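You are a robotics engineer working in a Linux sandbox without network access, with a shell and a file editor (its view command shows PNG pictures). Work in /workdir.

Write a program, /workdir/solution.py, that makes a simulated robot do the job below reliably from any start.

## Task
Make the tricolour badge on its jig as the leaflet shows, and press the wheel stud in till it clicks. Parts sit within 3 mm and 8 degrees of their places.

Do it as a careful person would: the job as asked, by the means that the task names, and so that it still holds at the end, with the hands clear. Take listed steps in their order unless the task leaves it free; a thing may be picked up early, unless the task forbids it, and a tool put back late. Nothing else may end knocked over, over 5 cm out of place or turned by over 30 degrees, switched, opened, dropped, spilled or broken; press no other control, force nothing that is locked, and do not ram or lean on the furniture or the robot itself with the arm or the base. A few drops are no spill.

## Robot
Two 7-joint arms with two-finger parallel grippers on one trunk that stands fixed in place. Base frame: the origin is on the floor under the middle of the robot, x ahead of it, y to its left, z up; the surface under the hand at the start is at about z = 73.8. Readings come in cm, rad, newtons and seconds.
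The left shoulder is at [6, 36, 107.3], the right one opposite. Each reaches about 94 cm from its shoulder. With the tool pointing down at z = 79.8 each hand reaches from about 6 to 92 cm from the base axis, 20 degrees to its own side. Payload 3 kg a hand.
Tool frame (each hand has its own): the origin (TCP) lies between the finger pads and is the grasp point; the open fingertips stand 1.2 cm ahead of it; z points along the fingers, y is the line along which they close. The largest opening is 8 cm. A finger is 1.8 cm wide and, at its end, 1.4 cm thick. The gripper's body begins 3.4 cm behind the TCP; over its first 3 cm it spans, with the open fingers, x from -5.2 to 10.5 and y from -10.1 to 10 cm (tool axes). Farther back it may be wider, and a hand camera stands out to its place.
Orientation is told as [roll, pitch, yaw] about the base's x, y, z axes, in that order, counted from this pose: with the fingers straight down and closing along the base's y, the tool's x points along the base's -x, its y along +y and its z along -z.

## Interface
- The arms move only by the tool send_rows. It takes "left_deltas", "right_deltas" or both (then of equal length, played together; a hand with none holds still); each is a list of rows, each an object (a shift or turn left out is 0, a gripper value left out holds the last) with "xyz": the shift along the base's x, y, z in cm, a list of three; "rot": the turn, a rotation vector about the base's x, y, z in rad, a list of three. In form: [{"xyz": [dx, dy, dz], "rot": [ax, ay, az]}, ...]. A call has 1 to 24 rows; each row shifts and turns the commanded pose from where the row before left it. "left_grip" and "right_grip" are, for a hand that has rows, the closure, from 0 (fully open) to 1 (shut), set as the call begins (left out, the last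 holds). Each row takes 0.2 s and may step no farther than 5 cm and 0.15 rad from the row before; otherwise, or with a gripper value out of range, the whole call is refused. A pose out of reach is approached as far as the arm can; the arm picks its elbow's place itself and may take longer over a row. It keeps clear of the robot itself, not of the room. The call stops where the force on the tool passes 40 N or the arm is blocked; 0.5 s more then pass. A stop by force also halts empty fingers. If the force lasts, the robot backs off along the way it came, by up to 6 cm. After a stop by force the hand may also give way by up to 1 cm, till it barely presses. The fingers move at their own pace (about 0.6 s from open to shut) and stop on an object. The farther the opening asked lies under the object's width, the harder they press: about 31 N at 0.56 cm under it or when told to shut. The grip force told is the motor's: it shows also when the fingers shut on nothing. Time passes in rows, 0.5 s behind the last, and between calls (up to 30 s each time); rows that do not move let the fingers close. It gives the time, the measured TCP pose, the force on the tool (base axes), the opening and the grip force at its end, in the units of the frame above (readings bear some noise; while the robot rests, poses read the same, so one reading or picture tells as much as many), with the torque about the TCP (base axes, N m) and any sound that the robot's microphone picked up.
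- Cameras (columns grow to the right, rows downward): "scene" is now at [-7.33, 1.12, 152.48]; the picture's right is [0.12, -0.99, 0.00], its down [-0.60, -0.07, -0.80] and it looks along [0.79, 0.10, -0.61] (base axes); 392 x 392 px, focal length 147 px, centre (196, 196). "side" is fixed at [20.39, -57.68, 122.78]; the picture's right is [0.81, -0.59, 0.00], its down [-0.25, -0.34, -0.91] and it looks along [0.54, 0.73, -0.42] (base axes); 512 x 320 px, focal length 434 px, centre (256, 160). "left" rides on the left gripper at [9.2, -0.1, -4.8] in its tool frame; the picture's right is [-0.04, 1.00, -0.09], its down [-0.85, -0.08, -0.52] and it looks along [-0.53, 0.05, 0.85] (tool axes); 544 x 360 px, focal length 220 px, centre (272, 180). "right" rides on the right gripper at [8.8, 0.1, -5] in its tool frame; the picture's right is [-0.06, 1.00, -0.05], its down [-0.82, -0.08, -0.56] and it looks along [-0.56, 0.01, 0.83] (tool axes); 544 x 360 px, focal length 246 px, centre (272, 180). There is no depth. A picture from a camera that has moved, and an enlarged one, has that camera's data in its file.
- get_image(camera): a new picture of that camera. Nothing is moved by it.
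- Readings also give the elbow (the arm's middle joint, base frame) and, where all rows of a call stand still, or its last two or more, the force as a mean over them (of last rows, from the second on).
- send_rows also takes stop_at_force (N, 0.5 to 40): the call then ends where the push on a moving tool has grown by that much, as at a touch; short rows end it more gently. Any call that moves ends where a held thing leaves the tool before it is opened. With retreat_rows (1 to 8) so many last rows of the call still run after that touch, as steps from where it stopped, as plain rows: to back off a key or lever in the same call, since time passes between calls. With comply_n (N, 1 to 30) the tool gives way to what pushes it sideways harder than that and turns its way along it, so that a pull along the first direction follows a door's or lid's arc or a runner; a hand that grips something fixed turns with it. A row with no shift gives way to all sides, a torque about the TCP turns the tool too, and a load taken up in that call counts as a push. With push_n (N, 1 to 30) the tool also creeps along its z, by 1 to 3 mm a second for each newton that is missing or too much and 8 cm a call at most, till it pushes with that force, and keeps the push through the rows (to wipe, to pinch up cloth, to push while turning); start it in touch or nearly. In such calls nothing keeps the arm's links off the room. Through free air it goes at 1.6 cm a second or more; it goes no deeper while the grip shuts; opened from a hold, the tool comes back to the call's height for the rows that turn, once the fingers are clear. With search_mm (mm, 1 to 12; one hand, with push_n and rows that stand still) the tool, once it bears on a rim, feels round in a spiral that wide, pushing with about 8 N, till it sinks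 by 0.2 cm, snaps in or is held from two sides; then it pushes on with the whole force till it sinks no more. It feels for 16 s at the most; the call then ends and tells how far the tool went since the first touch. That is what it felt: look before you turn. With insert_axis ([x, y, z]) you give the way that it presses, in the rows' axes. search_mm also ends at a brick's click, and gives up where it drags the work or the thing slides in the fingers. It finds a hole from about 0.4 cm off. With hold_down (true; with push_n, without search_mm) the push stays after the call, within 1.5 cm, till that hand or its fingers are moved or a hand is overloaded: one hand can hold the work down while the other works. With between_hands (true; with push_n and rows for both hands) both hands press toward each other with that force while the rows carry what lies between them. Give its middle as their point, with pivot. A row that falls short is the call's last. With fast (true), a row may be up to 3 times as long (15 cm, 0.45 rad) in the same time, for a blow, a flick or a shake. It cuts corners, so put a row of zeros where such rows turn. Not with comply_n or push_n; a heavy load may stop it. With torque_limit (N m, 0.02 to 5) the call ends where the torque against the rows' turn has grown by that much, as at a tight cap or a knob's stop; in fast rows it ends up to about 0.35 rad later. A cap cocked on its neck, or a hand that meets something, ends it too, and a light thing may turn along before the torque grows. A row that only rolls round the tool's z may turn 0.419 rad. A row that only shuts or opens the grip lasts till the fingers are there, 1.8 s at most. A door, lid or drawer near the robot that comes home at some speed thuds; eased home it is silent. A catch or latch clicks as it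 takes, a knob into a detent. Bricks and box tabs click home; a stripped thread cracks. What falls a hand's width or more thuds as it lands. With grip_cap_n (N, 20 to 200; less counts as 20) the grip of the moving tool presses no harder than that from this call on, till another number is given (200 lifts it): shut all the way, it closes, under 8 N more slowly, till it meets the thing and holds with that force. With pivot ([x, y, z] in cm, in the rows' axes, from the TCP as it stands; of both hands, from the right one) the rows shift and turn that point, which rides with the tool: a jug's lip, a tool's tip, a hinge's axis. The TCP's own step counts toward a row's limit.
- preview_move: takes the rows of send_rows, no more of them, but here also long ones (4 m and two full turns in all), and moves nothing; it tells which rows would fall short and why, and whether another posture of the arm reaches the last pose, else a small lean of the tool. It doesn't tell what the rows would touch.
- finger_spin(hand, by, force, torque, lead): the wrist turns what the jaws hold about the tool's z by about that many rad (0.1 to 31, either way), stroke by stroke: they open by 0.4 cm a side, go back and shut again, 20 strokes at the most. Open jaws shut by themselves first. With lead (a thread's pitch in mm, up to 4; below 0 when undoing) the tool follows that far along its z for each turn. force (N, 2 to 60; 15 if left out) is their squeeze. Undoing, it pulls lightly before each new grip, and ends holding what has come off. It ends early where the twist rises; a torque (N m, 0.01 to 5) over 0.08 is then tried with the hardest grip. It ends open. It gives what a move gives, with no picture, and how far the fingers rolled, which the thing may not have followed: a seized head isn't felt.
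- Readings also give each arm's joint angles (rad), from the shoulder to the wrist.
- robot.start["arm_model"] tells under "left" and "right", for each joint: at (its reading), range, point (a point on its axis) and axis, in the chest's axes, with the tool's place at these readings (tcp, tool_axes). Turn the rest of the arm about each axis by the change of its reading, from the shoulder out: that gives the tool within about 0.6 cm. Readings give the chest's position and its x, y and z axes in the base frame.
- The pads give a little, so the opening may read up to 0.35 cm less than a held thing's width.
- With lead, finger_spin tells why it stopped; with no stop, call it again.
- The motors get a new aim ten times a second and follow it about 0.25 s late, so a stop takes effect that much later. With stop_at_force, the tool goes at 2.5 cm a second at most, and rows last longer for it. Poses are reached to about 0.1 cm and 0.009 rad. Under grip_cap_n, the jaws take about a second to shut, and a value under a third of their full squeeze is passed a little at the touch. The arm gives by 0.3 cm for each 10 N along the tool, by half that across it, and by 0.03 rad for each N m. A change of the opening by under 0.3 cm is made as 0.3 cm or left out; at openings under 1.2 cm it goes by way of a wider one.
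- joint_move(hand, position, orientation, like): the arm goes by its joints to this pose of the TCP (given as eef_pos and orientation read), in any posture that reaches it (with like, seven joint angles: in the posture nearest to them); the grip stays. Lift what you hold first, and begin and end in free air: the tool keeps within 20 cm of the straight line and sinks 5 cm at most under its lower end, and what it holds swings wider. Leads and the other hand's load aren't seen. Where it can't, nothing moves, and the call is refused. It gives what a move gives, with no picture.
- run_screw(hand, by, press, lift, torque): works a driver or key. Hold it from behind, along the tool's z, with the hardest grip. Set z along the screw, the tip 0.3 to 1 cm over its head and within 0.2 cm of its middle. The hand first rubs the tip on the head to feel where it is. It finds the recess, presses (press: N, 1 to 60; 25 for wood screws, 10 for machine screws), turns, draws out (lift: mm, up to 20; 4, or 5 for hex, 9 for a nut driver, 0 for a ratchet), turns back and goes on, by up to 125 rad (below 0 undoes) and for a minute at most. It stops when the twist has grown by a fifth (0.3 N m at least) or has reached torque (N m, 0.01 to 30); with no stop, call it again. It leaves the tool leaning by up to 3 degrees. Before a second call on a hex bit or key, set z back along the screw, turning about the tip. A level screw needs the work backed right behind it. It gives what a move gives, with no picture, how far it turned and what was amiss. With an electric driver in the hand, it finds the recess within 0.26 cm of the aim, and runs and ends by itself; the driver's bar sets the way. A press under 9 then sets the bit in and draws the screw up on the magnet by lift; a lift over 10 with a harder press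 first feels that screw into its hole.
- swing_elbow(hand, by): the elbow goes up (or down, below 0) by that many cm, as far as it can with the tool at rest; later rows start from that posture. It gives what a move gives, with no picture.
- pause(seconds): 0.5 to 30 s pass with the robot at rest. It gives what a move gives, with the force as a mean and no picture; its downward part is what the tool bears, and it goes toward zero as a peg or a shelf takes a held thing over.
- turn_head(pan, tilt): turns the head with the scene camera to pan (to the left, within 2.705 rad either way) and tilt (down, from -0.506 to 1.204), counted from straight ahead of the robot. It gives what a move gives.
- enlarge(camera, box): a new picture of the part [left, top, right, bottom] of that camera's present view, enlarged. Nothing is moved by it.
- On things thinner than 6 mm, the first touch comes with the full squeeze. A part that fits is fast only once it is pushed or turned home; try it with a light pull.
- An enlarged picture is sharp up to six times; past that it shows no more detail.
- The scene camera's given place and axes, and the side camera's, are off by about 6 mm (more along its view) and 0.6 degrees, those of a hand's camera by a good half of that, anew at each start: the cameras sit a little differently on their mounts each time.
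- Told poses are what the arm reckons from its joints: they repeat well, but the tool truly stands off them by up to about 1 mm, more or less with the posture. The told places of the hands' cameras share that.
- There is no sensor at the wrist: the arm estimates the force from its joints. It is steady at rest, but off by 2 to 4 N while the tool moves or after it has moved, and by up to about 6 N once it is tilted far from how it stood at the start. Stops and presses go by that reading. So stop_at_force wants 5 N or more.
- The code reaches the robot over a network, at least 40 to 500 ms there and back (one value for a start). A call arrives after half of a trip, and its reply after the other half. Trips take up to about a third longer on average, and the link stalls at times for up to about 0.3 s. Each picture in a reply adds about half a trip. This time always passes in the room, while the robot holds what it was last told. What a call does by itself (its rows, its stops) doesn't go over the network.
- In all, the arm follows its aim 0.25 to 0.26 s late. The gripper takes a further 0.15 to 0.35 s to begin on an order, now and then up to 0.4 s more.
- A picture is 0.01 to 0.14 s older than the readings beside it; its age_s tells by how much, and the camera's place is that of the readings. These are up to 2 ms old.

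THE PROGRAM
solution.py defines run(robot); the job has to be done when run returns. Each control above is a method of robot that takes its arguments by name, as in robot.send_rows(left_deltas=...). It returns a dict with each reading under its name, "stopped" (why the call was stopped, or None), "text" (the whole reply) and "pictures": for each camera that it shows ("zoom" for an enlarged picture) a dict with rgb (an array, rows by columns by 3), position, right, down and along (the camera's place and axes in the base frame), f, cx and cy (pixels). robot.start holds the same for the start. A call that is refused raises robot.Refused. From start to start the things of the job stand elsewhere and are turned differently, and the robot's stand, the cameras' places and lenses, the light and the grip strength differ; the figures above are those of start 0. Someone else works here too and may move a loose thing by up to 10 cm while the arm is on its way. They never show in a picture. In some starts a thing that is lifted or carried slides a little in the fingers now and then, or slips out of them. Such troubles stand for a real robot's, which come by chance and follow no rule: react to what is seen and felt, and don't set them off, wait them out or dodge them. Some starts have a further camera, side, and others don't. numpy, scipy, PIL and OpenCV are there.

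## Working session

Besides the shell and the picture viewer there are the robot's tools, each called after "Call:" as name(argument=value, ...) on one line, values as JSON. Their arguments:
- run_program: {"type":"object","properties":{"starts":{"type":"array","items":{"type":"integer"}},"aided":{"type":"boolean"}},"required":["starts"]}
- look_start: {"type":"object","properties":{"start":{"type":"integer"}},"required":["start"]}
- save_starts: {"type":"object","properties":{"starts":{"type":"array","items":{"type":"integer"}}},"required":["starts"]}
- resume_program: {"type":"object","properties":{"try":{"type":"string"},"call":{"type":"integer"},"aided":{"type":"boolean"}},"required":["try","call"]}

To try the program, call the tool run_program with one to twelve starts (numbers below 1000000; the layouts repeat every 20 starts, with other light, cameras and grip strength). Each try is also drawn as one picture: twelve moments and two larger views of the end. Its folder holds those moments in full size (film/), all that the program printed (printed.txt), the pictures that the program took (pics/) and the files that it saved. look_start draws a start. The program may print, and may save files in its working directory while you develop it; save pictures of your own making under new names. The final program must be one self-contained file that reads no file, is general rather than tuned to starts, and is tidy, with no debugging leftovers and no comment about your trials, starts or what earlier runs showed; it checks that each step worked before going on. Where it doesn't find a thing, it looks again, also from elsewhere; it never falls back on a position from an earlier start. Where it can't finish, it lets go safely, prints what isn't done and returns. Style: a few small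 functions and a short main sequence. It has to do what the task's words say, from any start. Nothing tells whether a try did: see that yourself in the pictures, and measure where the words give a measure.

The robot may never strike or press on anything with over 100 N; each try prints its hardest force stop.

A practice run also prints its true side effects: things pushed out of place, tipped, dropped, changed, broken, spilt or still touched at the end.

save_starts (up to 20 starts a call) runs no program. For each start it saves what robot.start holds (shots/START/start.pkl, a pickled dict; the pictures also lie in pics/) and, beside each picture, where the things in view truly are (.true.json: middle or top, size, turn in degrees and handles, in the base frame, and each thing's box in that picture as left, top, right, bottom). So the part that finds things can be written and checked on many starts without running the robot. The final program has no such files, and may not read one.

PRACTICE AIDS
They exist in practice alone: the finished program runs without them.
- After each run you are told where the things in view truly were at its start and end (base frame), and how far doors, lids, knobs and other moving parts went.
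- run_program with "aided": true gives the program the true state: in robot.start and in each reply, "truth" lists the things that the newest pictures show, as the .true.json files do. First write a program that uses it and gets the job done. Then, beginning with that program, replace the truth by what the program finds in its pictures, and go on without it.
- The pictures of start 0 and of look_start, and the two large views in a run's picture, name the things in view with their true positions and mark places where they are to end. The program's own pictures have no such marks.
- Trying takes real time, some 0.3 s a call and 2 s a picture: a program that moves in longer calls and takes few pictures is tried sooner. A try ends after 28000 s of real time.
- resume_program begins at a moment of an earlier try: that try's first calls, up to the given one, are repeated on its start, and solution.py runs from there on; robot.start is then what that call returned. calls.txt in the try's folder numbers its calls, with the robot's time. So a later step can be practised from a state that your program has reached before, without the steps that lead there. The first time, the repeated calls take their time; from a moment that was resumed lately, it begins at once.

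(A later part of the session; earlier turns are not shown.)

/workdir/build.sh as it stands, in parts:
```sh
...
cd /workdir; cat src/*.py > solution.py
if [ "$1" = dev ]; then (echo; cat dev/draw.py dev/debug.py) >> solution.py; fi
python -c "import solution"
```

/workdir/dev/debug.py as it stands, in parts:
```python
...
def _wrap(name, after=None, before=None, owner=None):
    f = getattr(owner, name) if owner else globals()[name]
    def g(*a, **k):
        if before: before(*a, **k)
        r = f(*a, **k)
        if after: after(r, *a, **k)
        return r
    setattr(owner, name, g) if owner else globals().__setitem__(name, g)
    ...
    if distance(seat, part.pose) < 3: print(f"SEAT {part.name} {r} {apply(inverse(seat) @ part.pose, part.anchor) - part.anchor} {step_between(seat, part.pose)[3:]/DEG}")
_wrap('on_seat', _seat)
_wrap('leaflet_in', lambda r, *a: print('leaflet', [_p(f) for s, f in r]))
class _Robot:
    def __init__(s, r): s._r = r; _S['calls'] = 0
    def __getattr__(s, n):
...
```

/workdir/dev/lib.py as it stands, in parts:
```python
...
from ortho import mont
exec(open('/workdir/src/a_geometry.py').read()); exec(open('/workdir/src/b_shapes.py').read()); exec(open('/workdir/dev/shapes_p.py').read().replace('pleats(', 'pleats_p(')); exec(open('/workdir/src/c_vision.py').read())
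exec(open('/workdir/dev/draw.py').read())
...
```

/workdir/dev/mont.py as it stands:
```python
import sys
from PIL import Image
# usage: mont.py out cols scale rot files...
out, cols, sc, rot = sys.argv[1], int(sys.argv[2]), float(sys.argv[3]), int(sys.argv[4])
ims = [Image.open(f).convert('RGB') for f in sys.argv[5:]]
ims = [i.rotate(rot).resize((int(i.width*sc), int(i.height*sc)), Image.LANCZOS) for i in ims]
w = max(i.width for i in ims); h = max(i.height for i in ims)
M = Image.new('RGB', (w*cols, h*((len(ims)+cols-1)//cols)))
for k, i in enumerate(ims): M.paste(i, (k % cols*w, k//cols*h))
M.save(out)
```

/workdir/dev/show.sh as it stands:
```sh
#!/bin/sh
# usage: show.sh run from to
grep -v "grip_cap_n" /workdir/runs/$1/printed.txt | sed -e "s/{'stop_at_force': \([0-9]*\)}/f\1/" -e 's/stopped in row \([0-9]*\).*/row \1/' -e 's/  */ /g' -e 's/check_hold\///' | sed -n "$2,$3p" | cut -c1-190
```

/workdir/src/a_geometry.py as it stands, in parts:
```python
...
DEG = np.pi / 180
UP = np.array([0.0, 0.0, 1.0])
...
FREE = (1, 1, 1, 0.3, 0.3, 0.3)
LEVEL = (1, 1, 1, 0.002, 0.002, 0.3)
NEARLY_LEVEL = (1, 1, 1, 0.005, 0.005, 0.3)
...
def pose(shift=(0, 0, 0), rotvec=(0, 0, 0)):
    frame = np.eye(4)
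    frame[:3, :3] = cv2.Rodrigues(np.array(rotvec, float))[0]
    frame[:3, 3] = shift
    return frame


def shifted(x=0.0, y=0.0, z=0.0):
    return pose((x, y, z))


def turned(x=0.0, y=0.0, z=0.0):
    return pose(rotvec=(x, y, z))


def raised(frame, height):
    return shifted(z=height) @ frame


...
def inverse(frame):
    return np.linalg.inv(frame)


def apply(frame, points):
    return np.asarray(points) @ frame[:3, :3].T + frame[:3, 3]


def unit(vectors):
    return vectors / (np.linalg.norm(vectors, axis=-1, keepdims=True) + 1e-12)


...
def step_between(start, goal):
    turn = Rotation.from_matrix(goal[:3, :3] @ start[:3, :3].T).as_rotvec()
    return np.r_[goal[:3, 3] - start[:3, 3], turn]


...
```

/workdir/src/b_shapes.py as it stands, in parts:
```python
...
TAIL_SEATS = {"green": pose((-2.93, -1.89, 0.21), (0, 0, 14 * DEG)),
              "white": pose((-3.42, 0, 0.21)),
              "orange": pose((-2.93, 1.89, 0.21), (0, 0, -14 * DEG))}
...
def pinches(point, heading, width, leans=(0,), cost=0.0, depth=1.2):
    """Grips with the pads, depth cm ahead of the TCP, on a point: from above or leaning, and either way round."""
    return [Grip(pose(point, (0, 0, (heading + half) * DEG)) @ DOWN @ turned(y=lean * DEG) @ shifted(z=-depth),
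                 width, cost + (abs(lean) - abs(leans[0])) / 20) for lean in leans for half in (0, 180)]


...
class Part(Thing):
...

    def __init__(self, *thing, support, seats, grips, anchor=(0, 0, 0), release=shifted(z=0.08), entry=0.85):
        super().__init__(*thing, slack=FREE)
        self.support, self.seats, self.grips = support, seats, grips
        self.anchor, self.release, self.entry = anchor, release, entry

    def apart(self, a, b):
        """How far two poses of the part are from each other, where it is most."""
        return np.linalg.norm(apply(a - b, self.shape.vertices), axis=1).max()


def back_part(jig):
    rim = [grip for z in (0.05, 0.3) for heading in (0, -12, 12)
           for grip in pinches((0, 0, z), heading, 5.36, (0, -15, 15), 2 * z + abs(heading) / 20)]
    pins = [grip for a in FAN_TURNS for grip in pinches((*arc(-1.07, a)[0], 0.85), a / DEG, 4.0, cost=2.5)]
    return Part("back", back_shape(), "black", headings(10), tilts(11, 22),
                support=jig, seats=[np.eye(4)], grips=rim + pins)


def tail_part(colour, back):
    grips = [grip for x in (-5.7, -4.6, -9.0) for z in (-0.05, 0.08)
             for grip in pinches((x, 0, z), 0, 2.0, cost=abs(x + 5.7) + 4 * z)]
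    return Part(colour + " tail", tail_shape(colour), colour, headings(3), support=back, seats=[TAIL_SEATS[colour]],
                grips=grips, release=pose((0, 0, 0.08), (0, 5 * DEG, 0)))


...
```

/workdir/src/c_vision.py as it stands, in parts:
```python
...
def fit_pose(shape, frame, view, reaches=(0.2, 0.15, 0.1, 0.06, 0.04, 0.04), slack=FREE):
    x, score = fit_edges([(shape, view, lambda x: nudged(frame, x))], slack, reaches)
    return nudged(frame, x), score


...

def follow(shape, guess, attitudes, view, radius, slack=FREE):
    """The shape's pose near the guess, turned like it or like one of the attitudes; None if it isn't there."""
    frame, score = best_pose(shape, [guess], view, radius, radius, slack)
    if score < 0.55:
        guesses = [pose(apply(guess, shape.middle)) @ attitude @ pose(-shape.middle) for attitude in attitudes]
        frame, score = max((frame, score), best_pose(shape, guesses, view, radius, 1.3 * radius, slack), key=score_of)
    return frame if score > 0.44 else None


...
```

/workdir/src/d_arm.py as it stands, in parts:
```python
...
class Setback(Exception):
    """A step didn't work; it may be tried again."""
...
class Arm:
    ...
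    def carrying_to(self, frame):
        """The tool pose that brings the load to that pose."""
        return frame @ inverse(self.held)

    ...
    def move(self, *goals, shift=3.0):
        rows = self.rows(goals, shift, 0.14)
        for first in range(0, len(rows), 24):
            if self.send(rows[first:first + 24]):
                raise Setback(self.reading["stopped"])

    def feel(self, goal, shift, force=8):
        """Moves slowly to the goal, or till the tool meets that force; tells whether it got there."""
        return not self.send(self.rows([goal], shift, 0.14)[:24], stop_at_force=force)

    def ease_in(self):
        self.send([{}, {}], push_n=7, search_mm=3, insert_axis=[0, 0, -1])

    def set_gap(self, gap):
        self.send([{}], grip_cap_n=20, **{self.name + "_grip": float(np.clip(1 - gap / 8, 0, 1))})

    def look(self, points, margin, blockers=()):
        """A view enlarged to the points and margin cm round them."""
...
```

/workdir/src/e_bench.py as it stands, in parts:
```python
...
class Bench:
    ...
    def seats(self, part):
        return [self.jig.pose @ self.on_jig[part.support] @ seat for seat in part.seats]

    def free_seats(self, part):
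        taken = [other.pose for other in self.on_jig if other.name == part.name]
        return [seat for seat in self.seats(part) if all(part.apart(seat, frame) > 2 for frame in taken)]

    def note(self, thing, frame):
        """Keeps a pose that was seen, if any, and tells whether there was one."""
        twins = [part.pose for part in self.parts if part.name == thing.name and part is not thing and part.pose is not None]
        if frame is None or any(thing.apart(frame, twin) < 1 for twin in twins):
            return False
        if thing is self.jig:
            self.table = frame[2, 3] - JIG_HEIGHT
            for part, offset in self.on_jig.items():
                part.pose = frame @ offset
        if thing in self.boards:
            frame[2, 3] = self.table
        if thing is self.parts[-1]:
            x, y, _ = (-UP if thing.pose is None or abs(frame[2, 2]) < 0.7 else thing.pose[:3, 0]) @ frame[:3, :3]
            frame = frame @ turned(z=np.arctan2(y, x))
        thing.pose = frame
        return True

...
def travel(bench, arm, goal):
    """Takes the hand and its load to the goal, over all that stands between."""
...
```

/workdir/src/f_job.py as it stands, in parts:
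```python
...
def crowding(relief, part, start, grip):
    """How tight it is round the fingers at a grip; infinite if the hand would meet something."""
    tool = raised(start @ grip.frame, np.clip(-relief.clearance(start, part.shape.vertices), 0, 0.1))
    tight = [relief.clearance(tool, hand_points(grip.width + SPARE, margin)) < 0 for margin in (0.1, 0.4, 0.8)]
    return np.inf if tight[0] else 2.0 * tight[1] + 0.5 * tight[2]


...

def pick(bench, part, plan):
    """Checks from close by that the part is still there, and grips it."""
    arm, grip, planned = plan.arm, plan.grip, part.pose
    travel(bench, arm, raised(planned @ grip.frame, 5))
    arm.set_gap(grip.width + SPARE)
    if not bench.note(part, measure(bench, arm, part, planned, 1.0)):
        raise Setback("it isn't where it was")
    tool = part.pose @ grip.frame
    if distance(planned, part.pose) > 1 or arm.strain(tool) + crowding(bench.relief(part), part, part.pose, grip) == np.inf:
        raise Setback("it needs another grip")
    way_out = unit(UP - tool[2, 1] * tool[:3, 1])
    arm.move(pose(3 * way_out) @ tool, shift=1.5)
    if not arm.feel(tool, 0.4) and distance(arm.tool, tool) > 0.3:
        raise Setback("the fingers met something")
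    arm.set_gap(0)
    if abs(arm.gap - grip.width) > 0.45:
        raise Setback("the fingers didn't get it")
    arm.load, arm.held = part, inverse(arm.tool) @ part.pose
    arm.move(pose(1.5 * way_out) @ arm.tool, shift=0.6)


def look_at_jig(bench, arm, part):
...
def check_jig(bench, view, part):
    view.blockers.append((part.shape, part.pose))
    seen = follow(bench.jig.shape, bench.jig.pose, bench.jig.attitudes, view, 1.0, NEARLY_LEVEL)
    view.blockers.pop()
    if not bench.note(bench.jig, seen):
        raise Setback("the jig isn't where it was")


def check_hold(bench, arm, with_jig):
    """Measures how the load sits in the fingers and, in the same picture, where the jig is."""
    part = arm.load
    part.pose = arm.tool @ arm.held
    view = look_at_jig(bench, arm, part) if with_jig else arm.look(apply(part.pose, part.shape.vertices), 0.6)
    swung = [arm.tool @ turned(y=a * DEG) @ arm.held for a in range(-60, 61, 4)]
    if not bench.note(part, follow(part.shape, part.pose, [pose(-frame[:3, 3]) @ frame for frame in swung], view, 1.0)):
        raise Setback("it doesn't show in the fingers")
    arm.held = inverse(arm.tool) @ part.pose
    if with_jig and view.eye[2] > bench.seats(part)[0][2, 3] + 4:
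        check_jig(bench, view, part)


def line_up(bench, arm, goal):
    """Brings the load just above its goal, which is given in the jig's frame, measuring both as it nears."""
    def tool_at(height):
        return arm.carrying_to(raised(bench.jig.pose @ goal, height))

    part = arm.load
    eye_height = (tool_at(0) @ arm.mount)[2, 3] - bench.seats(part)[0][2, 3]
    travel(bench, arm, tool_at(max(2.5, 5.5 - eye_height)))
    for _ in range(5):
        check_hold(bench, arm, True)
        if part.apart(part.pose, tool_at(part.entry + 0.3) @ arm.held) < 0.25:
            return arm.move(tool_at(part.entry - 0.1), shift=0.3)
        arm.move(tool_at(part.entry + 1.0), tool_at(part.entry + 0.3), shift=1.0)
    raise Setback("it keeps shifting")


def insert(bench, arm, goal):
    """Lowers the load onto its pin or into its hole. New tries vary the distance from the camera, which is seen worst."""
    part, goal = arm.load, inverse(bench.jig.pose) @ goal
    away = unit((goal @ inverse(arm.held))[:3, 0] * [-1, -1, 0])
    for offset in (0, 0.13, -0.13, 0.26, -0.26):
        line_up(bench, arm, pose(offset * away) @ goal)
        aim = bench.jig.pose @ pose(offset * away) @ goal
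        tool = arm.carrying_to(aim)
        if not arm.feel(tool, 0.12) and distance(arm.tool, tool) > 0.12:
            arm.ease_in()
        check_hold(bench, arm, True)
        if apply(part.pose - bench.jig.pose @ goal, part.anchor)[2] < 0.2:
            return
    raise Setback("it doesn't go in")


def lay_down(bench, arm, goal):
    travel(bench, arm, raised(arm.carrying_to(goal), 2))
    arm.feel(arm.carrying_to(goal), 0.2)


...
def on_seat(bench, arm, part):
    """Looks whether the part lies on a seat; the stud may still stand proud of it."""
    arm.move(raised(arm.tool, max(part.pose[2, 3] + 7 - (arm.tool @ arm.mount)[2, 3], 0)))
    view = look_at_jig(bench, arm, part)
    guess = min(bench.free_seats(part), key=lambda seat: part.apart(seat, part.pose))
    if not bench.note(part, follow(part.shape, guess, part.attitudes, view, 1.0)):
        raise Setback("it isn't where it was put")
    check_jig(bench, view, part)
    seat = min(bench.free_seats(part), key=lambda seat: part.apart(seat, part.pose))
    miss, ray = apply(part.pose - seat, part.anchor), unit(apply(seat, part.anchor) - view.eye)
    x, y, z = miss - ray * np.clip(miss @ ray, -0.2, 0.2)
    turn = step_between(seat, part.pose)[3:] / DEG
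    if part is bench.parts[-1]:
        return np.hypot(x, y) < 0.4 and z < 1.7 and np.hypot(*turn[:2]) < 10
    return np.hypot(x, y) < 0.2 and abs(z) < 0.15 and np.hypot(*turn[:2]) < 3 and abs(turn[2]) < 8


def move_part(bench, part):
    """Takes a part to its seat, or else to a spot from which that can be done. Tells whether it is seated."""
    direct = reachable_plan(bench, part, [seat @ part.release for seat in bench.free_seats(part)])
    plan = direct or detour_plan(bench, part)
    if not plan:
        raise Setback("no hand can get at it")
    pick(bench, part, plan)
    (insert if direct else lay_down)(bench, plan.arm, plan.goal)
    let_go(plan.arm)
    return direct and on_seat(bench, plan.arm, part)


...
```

```bash
cd /workdir && dev/show.sh 008_start22 1 165 | grep -v "feel error"
```

```text
calibrated left 0.51 [ 0.42 0.08 -0.01]
calibrated right 0.47 [-0.02 0.14 0.8 ]
 #001 find/spot jig: [0.7] [75.9 -0.97 76.75] tilt 0.1 yaw -5.7 d [ 0.45 -0.47 -0.37]
leaflet ['[86.75 -3.25 73.3 ] tilt 0.0 yaw 0.0']
 #002 survey/spot tail board: [0.21 0.33] NONE [ 72.91 -23.4 73.43] tilt 0.0 yaw -6.5 d [-0.09 1.35 0.13]
 #003 survey/spot rosette board: [0.25 0.54] [ 73.2 -21.46 73.31] tilt 0.3 yaw -6.4 d [0.2 0.04 0.36]
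 #004 survey/spot white tail: [0.17 0.29] NONE [ 86.53 -28.93 74.26] tilt 13.6 yaw -81.1 d [ 4.49 -2.68 -0.89]
 #005 survey/spot white tail: [0.14 0.37] NONE [ 86.79 -49.71 75.35] tilt 9.1 yaw -0.5 d [-1.78 4.89 0.2 ]
 #006 survey/spot fan: [0.64] [ 78.51 -15.72 75.33] tilt 0.5 yaw -46.6 d [-0.31 -0.15 0.38]
 #007 survey/spot fan: [0.48 0.62] [ 71.12 -16.39 75.27] tilt 0.2 yaw -6.4 d [-0.02 0.11 0.32]
 #008 survey/spot fan: [0.52 0.62] [ 64.37 -15.63 75.21] tilt 0.3 yaw -6.3 d [-0.01 0.12 0.26]
 #009 survey/spot large rosette: [0.61] [ 62.26 -29.35 74.91] tilt 0.1 yaw 1.4 d [ 0.26 -0.1 -0.31]
 #010 survey/spot small rosette: [0.63] [ 73.97 -26.36 75.39] tilt 0.1 yaw -6.4 d [-0.28 0.14 0.16]
 #011 survey/spot wheel stud: [0.5 0.71] [ 61.4 -18.65 74.62] tilt 89.8v yaw -78.0 d [ 0.05 0.1 -0.68]
 #012 survey/spot tail board: [0.58] [71.78 16.94 73.15] tilt 0.1 yaw -0.3 d [ 0.03 -0.06 -0.15]
 #013 survey/spot back: [0.34 0.65] [83.85 26.22 74.14] tilt 4.6 yaw 6.5 d [ 2.24 0.22 -0.84]
 #014 survey/spot green tail: [0.16 0.78] [71.67 17.64 75.2 ] tilt 1.7 yaw 9.0 d [ 0.13 -0.58 0.05]
 #015 survey/spot white tail: [0.8] [71.63 21.72 75.14] tilt 4.4 yaw -1.4 d [ 0.18 -0.03 -0.01]
 #016 survey/spot orange tail: [0.19 0.73] [62.95 10.93 73.54] tilt 5.7 yaw -170.8 d [-8.84 -2.29 -1.61]
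PLAN [31] back left cost 0.90 grip [-0.31 0. 1.21] w 5.36 c 0.85 pick [83.55 26.28 75.34 -0.05 -0.26 0.12] place [75.6 -0.94 78.04 -0.03 -0.26 -0.1 ] real 38
 #017 move_part/pick back: [0.68] [83.96 26.17 74.13] tilt 4.6 yaw 6.5 d [ 0.11 -0.06 -0.01]
 [36] t=44.2 left 8 rows f8 -> [83.68 26.18 75.32] F [0.7, 2.0, 0.7] gap 6.4 
 #018 line_up/check_hold back: [0.66] [75.93 -0.98 79.29] tilt 0.1 yaw -5.8 d [-0.03 -0.08 -0.09]
 #019 check_jig jig: [0.75] [75.91 -1.07 76.78] tilt 0.1 yaw -5.8 d [ 0.01 -0.11 0.03]
 #020 line_up/check_hold back: [0.65] [75.94 -1.06 78.07] tilt 0.3 yaw -5.7 d [0.06 0.05 0.05]
 #021 check_jig jig: [0.69] [75.93 -1.05 76.79] tilt 0.1 yaw -5.8 d [0.02 0.02 0.01]
 [44] t=55.5 left 7 rows f8 -> [75.58 -1.05 78.49] F [1.3, 2.4, 0.4] gap 5.35 STOP row 7
 [45] t=72.6 left 2 rows {'push_n': 7, 'search_mm': 3, 'insert_axis': [0, 0, -1]} -> [75.57 -0.81 77.56] F [-4.0, 1.6, 8.2] gap 5.35 
 #022 insert/check_hold back: [0.61] [75.75 -0.81 76.85] tilt 0.2 yaw -6.0 d [-0.11 0. 0.53]
 #023 move_part/on_seat back: [0.69] [75.74 -0.79 76.88] tilt 0.1 yaw -6.6 d [-0.19 0.27 0.09]
 #024 on_seat/check_jig jig: [0.86] [75.83 -0.87 76.79] tilt 0.2 yaw -5.6 d [-0.1 0.19 -0.01]
SEAT back True [-0.1 0.07 0.09] [-0.01 -0.04 -0.96]
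PLAN [51] green tail left cost -0.19 grip [-5.7 0. 1.15] w 2.0 c -0.20 pick [66.03 16.72 76.27 0.03 -0.01 0.16] place [67.09 -3.05 78.83 -0.01 0.09 0.13] real 90
 #025 move_part/pick green tail: [0.79] [71.64 17.59 75.19] tilt 0.3 yaw 8.9 d [-0.03 -0.05 -0.01]
 [56] t=86.0 left 8 rows f8 -> [66.08 16.69 76.35] F [0.2, 0.2, 0.6] gap 3.14 
 #026 line_up/check_hold green tail: [0.76] [72.67 -2.26 79.64] tilt 5.1 yaw 7.5 d [-0. -0.04 -0.05]
 #027 check_jig jig: [0.61] [75.78 -0.86 76.78] tilt 0.3 yaw -5.6 d [-0.06 0.01 -0.01]
 #028 line_up/check_hold green tail: [0.73] [72.58 -2.4 78.34] tilt 5.1 yaw 7.4 d [0.04 0.04 0.01]
 #029 check_jig jig: [0.59] [75.79 -0.82 76.79] tilt 0.3 yaw -5.6 d [0.02 0.04 0.02]
 [64] t=96.6 left 7 rows f8 -> [67.02 -3.1 78.86] F [-0.7, -0.5, 0.0] gap 1.91 
 #030 insert/check_hold green tail: [0.78] [72.52 -2.35 77.17] tilt 5.1 yaw 7.4 d [ 0.02 0. -0.02]
 #031 check_jig jig: [0.61] [75.8 -0.81 76.75] tilt 0.4 yaw -5.5 d [ 0.01 0.01 -0.04]
 #032 move_part/on_seat green tail: [0.71] [72.87 -2.35 77.01] tilt 12.6 yaw 7.0 d [ 0.28 -0.07 -0.06]
 #033 on_seat/check_jig jig: [0.64] [75.79 -0.85 76.79] tilt 0.2 yaw -5.7 d [-0.01 -0.04 0.03]
SEAT green tail False [ 0.29 -0.07 -0.1 ] [12.57 0.45 -0.29]
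PLAN [70] green tail left cost 0.35 grip [-5.7 0. 1.15] w 2.0 c -0.20 pick [67.22 -3.3 78.03 0.22 0.01 0.12] place [67.05 -3.03 78.84 -0.01 0.09 0.13] real 112
 #034 move_part/pick green tail: [0.78] [72.56 -2.37 77.3 ] tilt 16.8 yaw 6.7 d [-0.31 -0.02 0.29]
 [75] t=106.8 left 8 rows f8 -> [67.02 -3.34 78.39] F [-0.4, -1.4, 1.3] gap 3.0 
 #035 line_up/check_hold green tail: [0.75] [72.61 -2.26 79.68] tilt 5.0 yaw 7.6 d [0.02 0.06 0.01]
 #036 check_jig jig: [0.61] [75.78 -0.83 76.79] tilt 0.2 yaw -5.6 d [-0.01 0.02 -0. ]
 #037 line_up/check_hold green tail: [0.75] [72.56 -2.29 78.27] tilt 5.3 yaw 7.6 d [-0.04 -0.05 -0.02]
 #038 check_jig jig: [0.59] [75.78 -0.85 76.77] tilt 0.4 yaw -5.7 d [-0. -0.02 -0.02]
 [83] t=115.9 left 7 rows f8 -> [67.05 -3.05 78.71] F [0.0, -0.6, 1.3] gap 1.91 
 #039 insert/check_hold green tail: [0.78] [72.52 -2.29 77.15] tilt 5.2 yaw 7.6 d [ 0.02 0. -0.01]
 #040 check_jig jig: [0.61] [75.79 -0.84 76.76] tilt 0.5 yaw -5.4 d [ 0.01 0.02 -0.01]
 #041 move_part/on_seat green tail: [0.72] [72.59 -2.32 77.24] tilt 17.7 yaw 7.0 d [ 0.01 -0.01 0.15]
 #042 on_seat/check_jig jig: [0.66] [75.76 -0.85 76.81] tilt 0.3 yaw -5.6 d [-0.03 -0.01 0.04]
SEAT green tail False [ 0.04 -0.02 0.12] [17.55 2.23 -0.49]
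PLAN [90] green tail right cost 0.97 grip [-4.6 0. 1.15] w 2.0 c 0.90 pick [68.07 -3.23 78.35 0.31 0.04 0.12] place [68.1 -2.89 78.77 -0.01 0.09 0.13] real 136
 #043 move_part/pick green tail: [0.79] [72.58 -2.39 77.34] tilt 16.5 yaw 6.5 d [-0.01 -0.07 0.1 ]
 [95] t=135.4 right 8 rows f8 -> [68.05 -3.2 78.47] F [-0.5, -0.1, 0.0] gap 2.9 
 #044 line_up/check_hold green tail: [0.72] [72.55 -2.34 79.72] tilt 5.2 yaw 7.4 d [0.04 0.04 0.02]
 #045 check_jig jig: [0.56] [75.87 -0.88 76.9 ] tilt 0.1 yaw -5.8 d [ 0.12 -0.03 0.1 ]
 #046 line_up/check_hold green tail: [0.73] [72.62 -2.28 78.4 ] tilt 4.6 yaw 7.4 d [-0.08 -0.06 -0.05]
 #047 check_jig jig: [0.54 0.54] [75.8 -0.9 76.85] tilt 0.2 yaw -5.9 d [-0.07 -0.02 -0.06]
 [103] t=145.9 right 7 rows f8 -> [68.13 -2.94 78.7 ] F [0.0, -0.5, 0.8] gap 1.91 
 #048 insert/check_hold green tail: [0.75] [72.58 -2.39 77.24] tilt 5.0 yaw 7.4 d [ 0.02 -0. 0.04]
 #049 check_jig jig: [0.57] [75.81 -0.88 76.87] tilt 0.2 yaw -5.8 d [0.01 0.02 0.02]
 #050 move_part/on_seat green tail: [0.8] [72.66 -2.42 77.14] tilt 0.7 yaw 8.0 d [ 0.07 -0.09 -0.02]
 #051 on_seat/check_jig jig: [0.61] [75.84 -0.91 76.87] tilt 0.2 yaw -5.8 d [ 0.02 -0.04 0. ]
SEAT green tail True [ 0.04 -0.07 -0.03] [-0.65 0.21 0.84]
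PLAN [110] white tail left cost -0.18 grip [-5.7 0. 1.15] w 2.0 c -0.20 pick [65.97 21.78 76.47 0.07 0.03 -0.03] place [66.8 0.24 78.87 0.01 0.08 -0.12] real 165
 #052 move_part/pick white tail: [0.8] [71.67 21.66 75.2 ] tilt 0.2 yaw -1.6 d [ 0.04 -0.06 0.06]
 [115] t=161.6 left 8 rows f8 -> [66.01 21.8 76.36] F [-1.7, -1.0, -0.2] gap 3.0 
 #053 line_up/check_hold white tail: [0.89] [72.28 -0.43 79.66] tilt 4.9 yaw -6.8 d [-0. -0.01 0.02]
 #054 check_jig jig: [0.61] [75.83 -0.86 76.77] tilt 0.1 yaw -5.6 d [-0. 0.06 -0.11]
 #055 line_up/check_hold white tail: [0.88] [72.31 -0.41 78.25] tilt 5.3 yaw -6.8 d [ 0. -0. -0.07]
 #056 check_jig jig: [0.6] [75.84 -0.86 76.74] tilt 0.1 yaw -5.7 d [ 0.01 -0. -0.03]
 [123] t=172.0 left 7 rows f8 -> [66.91 0.18 79.05] F [-4.8, -2.3, 4.3] gap 1.91 
 #057 insert/check_hold white tail: [0.88] [72.42 -0.47 77.48] tilt 3.6 yaw -6.9 d [-0.01 -0.01 0.12]
 #058 check_jig jig: [0.58] [75.83 -0.89 76.78] tilt 0.1 yaw -5.8 d [-0.01 -0.03 0.04]
 #059 line_up/check_hold white tail: [0.88] [72.47 -0.34 79.48] tilt 5.3 yaw -6.8 d [0.03 0.01 0.04]
 #060 check_jig jig: [0.58] [75.84 -0.86 76.78] tilt 0.1 yaw -5.7 d [0.02 0.02 0. ]
 #061 line_up/check_hold white tail: [0.87] [72.49 -0.48 78.34] tilt 5.2 yaw -6.8 d [ 0. 0.01 -0.01]
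 #062 check_jig jig: [0.6] [75.83 -0.88 76.78] tilt 0.1 yaw -5.8 d [-0.02 -0.02 0.01]
 [130] t=178.0 left 6 rows f8 -> [66.92 0.12 79.06] F [-2.5, -1.4, 3.9] gap 1.91 
 #063 insert/check_hold white tail: [0.88] [72.42 -0.44 77.48] tilt 4.1 yaw -6.2 d [-0.02 -0. 0.03]
 #064 check_jig jig: [0.56] [75.8 -0.89 76.78] tilt 0.1 yaw -5.9 d [-0.03 -0.01 -0. ]
 #065 line_up/check_hold white tail: [0.83] [72.19 -0.42 79.43] tilt 5.2 yaw -7.1 d [ 0. 0.03 -0.02]
 #066 check_jig jig: [0.58] [75.84 -0.84 76.76] tilt 0.1 yaw -5.7 d [ 0.04 0.05 -0.03]
 #067 line_up/check_hold white tail: [0.88] [72.23 -0.38 78.34] tilt 5.1 yaw -6.6 d [-0. -0.05 -0.01]
 #068 check_jig jig: [0.56] [75.81 -0.91 76.78] tilt 0.1 yaw -5.9 d [-0.02 -0.07 0.02]
 [137] t=183.8 left 6 rows f8 -> [66.73 0.25 78.95] F [-0.6, -1.5, -0.9] gap 1.91 
 #069 insert/check_hold white tail: [0.88] [72.18 -0.41 77.23] tilt 4.9 yaw -7.1 d [-0.03 -0.01 -0.04]
 #070 check_jig jig: [0.54 0.54] [75.8 -0.88 76.72] tilt 0.2 yaw -5.8 d [-0.01 0.02 -0.06]
 #071 move_part/on_seat white tail: [0.82] [72.3 -0.43 77.25] tilt 18.9 yaw -7.2 d [-0.01 -0.03 0.22]
 #072 on_seat/check_jig jig: [0.59] [75.79 -0.83 76.77] tilt 0.3 yaw -5.6 d [-0.01 0.05 0.05]
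SEAT white tail False [ 0.01 -0.07 0.17] [18.35 -3.16 -0.59]
PLAN none white tail
PLAN none white tail
white tail: no hand can get at it; trying again
 #073 install/find white tail: [0.84] [72.3 -0.38 77.23] tilt 19.7 yaw -7.4 d [-0. 0.05 -0.02]
PLAN [148] white tail left cost 6.12 grip [-9. 0. 1.28] w 2.0 c 3.62 pick [63.31 0.36 78.42 0.34 -0.05 -0.13] place [63.51 0.64 79.26 0.01 0.09 -0.11] real 213
 #074 move_part/pick white tail: [0.9] [72.21 -0.4 77.32] tilt 16.6 yaw -7.4 d [-0.09 -0.02 0.09]
 [153] t=201.1 left 8 rows f8 -> [63.23 0.4 78.67] F [-0.2, -1.4, 0.5] gap 3.1 
 #075 line_up/check_hold white tail: [0.93] [72.3 -0.3 79.7] tilt 5.4 yaw -6.7 d [-0.02 0.03 -0.01]
 #076 check_jig jig: [0.58] [75.82 -0.87 76.73] tilt 0.3 yaw -5.7 d [ 0.02 -0.04 -0.04]
 #077 line_up/check_hold white tail: [0.91] [72.32 -0.46 78.21] tilt 5.3 yaw -6.8 d [ 0.04 0. -0.05]
 #078 check_jig jig: [0.53 0.53] [75.91 -0.91 76.71] tilt 0.3 yaw -5.9 d [ 0.09 -0.03 -0.02]
 [161] t=211.2 left 7 rows f8 -> [63.53 0.53 79.32] F [0.6, -1.8, 2.4] gap 1.91 
 #079 insert/check_hold white tail: [0.91] [72.51 -0.48 77.55] tilt 3.3 yaw -6.5 d [0.02 0.01 0.3 ]
 #080 check_jig jig: [0.57] [75.9 -0.92 76.73] tilt 0.3 yaw -6.1 d [-0. -0.02 0.02]
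 #081 line_up/check_hold white tail: [0.86] [72.49 -0.38 79.56] tilt 5.6 yaw -7.1 d [-0.01 0.07 -0.02]
 #082 check_jig jig: [0.63] [75.81 -0.84 76.77] tilt 0.3 yaw -5.7 d [-0.09 0.08 0.04]
 #083 line_up/check_hold white tail: [0.91] [72.44 -0.33 78.29] tilt 5.0 yaw -6.5 d [ 0.01 -0.07 0.02]
 #084 check_jig jig: [0.6] [75.91 -0.9 76.72] tilt 0.3 yaw -6.0 d [ 0.1 -0.06 -0.04]
 [168] t=217.3 left 7 rows f8 -> [63.7 0.64 79.24] F [-1.4, -2.0, 1.8] gap 1.91 
 #085 insert/check_hold white tail: [0.88] [72.61 -0.51 77.62] tilt 2.2 yaw -7.3 d [ 0.02 -0.03 0.48]
 #086 check_jig jig: [0.61] [75.9 -0.94 76.74] tilt 0.3 yaw -6.1 d [-0.01 -0.04 0.02]
 #087 line_up/check_hold white tail: [0.85] [72.22 -0.32 79.6 ] tilt 5.7 yaw -6.9 d [-0.07 0.07 -0.06]
 #088 check_jig jig: [0.57] [75.77 -0.86 76.77] tilt 0.3 yaw -5.8 d [-0.13 0.08 0.03]
 #089 line_up/check_hold white tail: [0.91] [72.22 -0.43 78.28] tilt 4.8 yaw -6.8 d [ 0.03 -0.05 0.01]
 #090 check_jig jig: [0.57] [75.87 -0.92 76.71] tilt 0.3 yaw -6.0 d [ 0.09 -0.06 -0.06]
 [175] t=223.3 left 7 rows f8 -> [63.52 0.64 79.25] F [-0.2, -2.1, -0.2] gap 1.91 
 #091 insert/check_hold white tail: [0.9] [72.34 -0.43 77.15] tilt 5.2 yaw -7.1 d [0.03 0.02 0.03]
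 #092 check_jig jig: [0.59] [75.88 -0.89 76.73] tilt 0.3 yaw -6.0 d [0.01 0.03 0.02]
 #093 move_part/on_seat white tail: [0.78] [72.55 -0.5 77.15] tilt 18.0 yaw -7.4 d [ 0.15 -0.1 0.1 ]
 #094 on_seat/check_jig jig: [0.54 0.54] [75.83 -0.84 76.75] tilt 0.2 yaw -5.6 d [-0.05 0.06 0.02]
SEAT white tail False [ 0.22 -0.11 0.09] [17.58 -2.96 -0.64]
PLAN none white tail
PLAN none white tail
white tail: no hand can get at it; trying again
 #095 install/find white tail: [0.84] [72.45 -0.46 77.22] tilt 19.1 yaw -7.5 d [-0.1 0.04 0.07]
PLAN none white tail
PLAN none white tail
white tail: no hand can get at it; trying again
 #096 install/find white tail: [0.85] [72.45 -0.44 77.24] tilt 19.4 yaw -7.5 d [-0. 0.02 0.02]
PLAN none white tail
PLAN none white tail
white tail: no hand can get at it; trying again
 #097 install/find white tail: [0.85] [72.46 -0.44 77.26] tilt 19.7 yaw -7.5 d [0.02 0. 0.02]
PLAN none white tail
PLAN none white tail
white tail: no hand can get at it; trying again
 #098 install/find white tail: [0.85] [72.46 -0.44 77.27] tilt 19.7 yaw -7.5 d [-0. -0. 0.02]
PLAN none white tail
PLAN none white tail
white tail: no hand can get at it; trying again
Not done: the white tail isn't in its place.
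```

```bash
cd /workdir && R=runs/008_start22; python dev/mont.py /tmp/m.png 2 1 0 $R/o021.jpg $R/o024.jpg $R/o031.jpg $R/o033.jpg
```

```text
(no output)
```

View /tmp/m.png

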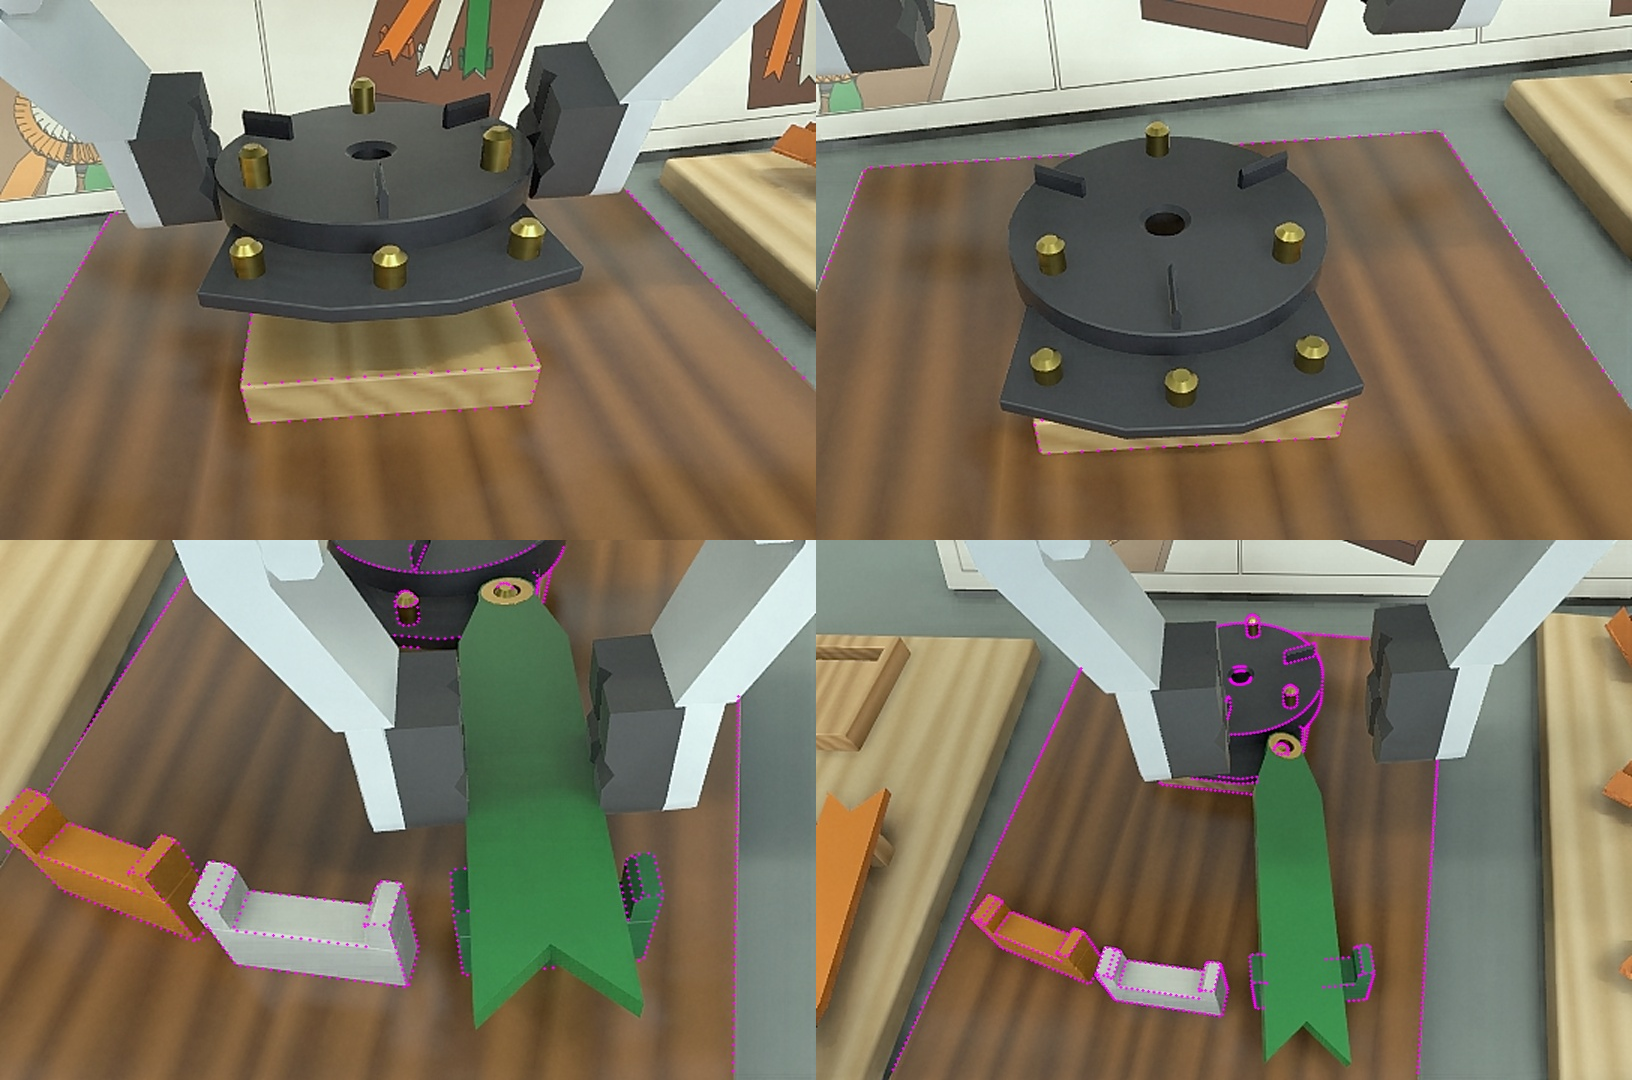

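```bash
cd /workdir && python - <<'E'
s=open('src/c_vision.py').read()
s=s.replace('''def follow(shape, guess, attitudes, view, radius, slack=FREE):
    """The shape's pose near the guess, turned like it or like one of the attitudes; None if it isn't there."""
''','''def follow(shape, guess, attitudes, view, radius, slack=FREE, lying=True):
    """The shape's pose near the guess, turned like it or like one of the attitudes; None if it isn't there.

    What is lying counts as level unless a tilt fits the picture clearly better.
    """
''')
s=s.replace('''    return frame if score > 0.44 else None
''','''    if lying and frame[2, 2] > np.cos(15 * DEG):
        flat = pose(apply(frame, shape.middle), (0, 0, np.arctan2(frame[1, 0], frame[0, 0]))) @ pose(-shape.middle)
        flat, flat_score = fit_pose(shape, flat, view, slack=LEVEL)
        if flat_score > 0.93 * score:
            frame, score = flat, max(score, flat_score)
    return frame if score > 0.44 else None
''')
open('src/c_vision.py','w').write(s)

s=open('src/d_arm.py').read()
a=s.index('    def ease_in'); b=s.index('    def set_gap')
s=s[:a]+s[b:]
open('src/d_arm.py','w').write(s)

s=open('src/b_shapes.py').read()
s=s.replace("anchor=(0, 0, 0), release=shifted(z=0.08), entry=0.85):","anchor=(0, 0, 0), rest=None, release=shifted(z=0.08), entry=0.85):")
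s=s.replace("self.anchor, self.release, self.entry = anchor, release, entry","self.anchor, self.rest, self.release, self.entry = anchor, rest, release, entry")
s=s.replace('''    grips = [grip for x in (-5.7, -4.6, -9.0) for z in (-0.05, 0.08)
             for grip in pinches((x, 0, z), 0, 2.0, cost=abs(x + 5.7) + 4 * z)]
''','''    grips = [grip for x in (-5.7, -4.6, -9.0) for grip in pinches((x, 0, 0.03), 0, 2.0, cost=abs(x + 5.7))]
''')
s=s.replace("grips=grips, release=pose((0, 0, 0.08)","grips=grips, rest=apply(TAIL_SEATS[colour], (-7.55, 0, 0)), release=pose((0, 0, 0.08)")
s=s.replace("seats=[np.eye(4)], grips=rim + pins","seats=[shifted(-0.1, 0, 0.05)], grips=rim + pins")
open('src/b_shapes.py','w').write(s)

s=open('src/e_bench.py').read()
s=s.replace('''        return [self.jig.pose @ self.on_jig[part.support] @ seat for seat in part.seats]
''','''        seats = [part.support.pose @ seat for seat in part.seats]
        if part.rest is None:
            return seats
        x, y, _ = apply(inverse(seats[0]) @ self.jig.pose, part.rest)
        return [seats[0] @ turned(z=np.arctan(y / x))]
''')
s=s.replace('''    def note(self''','''    def nearest_seat(self, part):
        return min(self.free_seats(part), key=lambda seat: part.apart(seat, part.pose))

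    def note(self''')
open('src/e_bench.py','w').write(s)

s=open('src/f_job.py').read()
s=s.replace("part.shape.vertices), 0, 0.1))","part.shape.vertices), 0, 0.25))")
s=s.replace('''    """Checks from close by that the part is still there, and grips it."""''','''    """Looks at the part from close by and grips it, if the plan still suits how it lies."""''')
s=s.replace('''        raise Setback("it needs another grip")
''','''        return False
''')
s=s.replace('''    arm.move(pose(1.5 * way_out) @ arm.tool, shift=0.6)
''','''    arm.move(pose(1.5 * way_out) @ arm.tool, shift=0.6)
    return True
''')
s=s.replace('''    pick(bench, part, plan)
''','''    if not pick(bench, part, plan):
        return False
''')
s=s.replace("view, 1.0, NEARLY_LEVEL)","view, 1.0, NEARLY_LEVEL, lying=False)").replace("for frame in swung], view, 1.0))","for frame in swung], view, 1.0, lying=False))")
a=s.index('def line_up'); b=s.index('def lay_down')
s=s[:a]+'''def line_up(bench, arm, goal):
    """Brings the load just above its goal, which is given in the jig's frame, measuring both as it nears."""
    def tool_at(height):
        return arm.carrying_to(raised(bench.jig.pose @ goal, part.entry + height))

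    part = arm.load
    for _ in range(5):
        arm.move(tool_at(1.2), tool_at(0.3), shift=1.0)
        check_hold(bench, arm)
        if part.apart(part.pose, tool_at(0.3) @ arm.held) < 0.3:
            return arm.move(tool_at(-0.1), shift=0.3)
    raise Setback("it keeps shifting")


def insert(bench, arm, goal):
    """Lowers the load onto its pin or into its hole, trying a little beside it if it stays on the rim."""
    part, tool = arm.load, arm.carrying_to(goal)
    travel(bench, arm, raised(tool, max(2.5, 5.5 + bench.seats(part)[0][2, 3] - (tool @ arm.mount)[2, 3])))
    goal = inverse(bench.jig.pose) @ goal
    check_hold(bench, arm)
    for x, y in ((0, 0), (1, 0), (-1, 0), (0, 1), (0, -1), (2, 0), (-2, 0)):
        aim = pose(0.12 * np.array([x, y]) @ unit((goal @ inverse(arm.held))[:3, :2].T * [1, 1, 0])) @ goal
        line_up(bench, arm, aim)
        arm.feel(arm.carrying_to(bench.jig.pose @ aim), 0.12)
        check_hold(bench, arm)
        if apply(part.pose - bench.jig.pose @ goal, part.anchor)[2] < 0.22:
            return
    raise Setback("it doesn't go in")


'''+s[b:]
s=s.replace("def check_hold(bench, arm, with_jig):","def check_hold(bench, arm):").replace(" if with_jig else arm.look(apply(part.pose, part.shape.vertices), 0.6)","").replace("if with_jig and view","if view")
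a=s.index('    guess = min(bench.free_seats'); b=s.index('def move_part')
s=s[:a]+'''    if not bench.note(part, follow(part.shape, bench.nearest_seat(part), part.attitudes, view, 1.0)):
        raise Setback("it isn't where it was put")
    check_jig(bench, view, part)
    seat = bench.nearest_seat(part)
    miss, ray = apply(part.pose - seat, part.anchor), unit(apply(seat, part.anchor) - view.eye)
    x, y, z = miss - ray * np.clip(miss @ ray, -0.2, 0.2)
    turn = step_between(seat, part.pose)[3:]
    if part is bench.parts[-1]:
        return np.hypot(x, y) < 0.4 and z < 1.7 and np.hypot(*turn[:2]) < 10 * DEG
    if np.hypot(x, y) > 0.2 or abs(z) > 0.15 or np.hypot(*turn[:2]) > 3 * DEG or abs(turn[2]) > 8 * DEG:
        return False
    part.pose = shifted(x, y) @ seat @ pose(part.anchor, turn * UP) @ pose(np.negative(part.anchor))
    return True


'''+s[b:]
open('src/f_job.py','w').write(s)
s=open('dev/debug.py').read()
s=s.replace('''_wrap('on_seat', _seat)''','''_wrap('on_seat', _seat)
def _chk(r, bench, view, part):
    seat = bench.nearest_seat(part); print(f"     rel {apply(inverse(bench.jig.pose) @ part.pose - inverse(bench.jig.pose) @ seat, part.anchor)} {step_between(seat, part.pose)[3:]/DEG}")
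_wrap('check_jig', _chk)''')
open('dev/debug.py','w').write(s)
E
./build.sh dev
```

```text
(no output)
```

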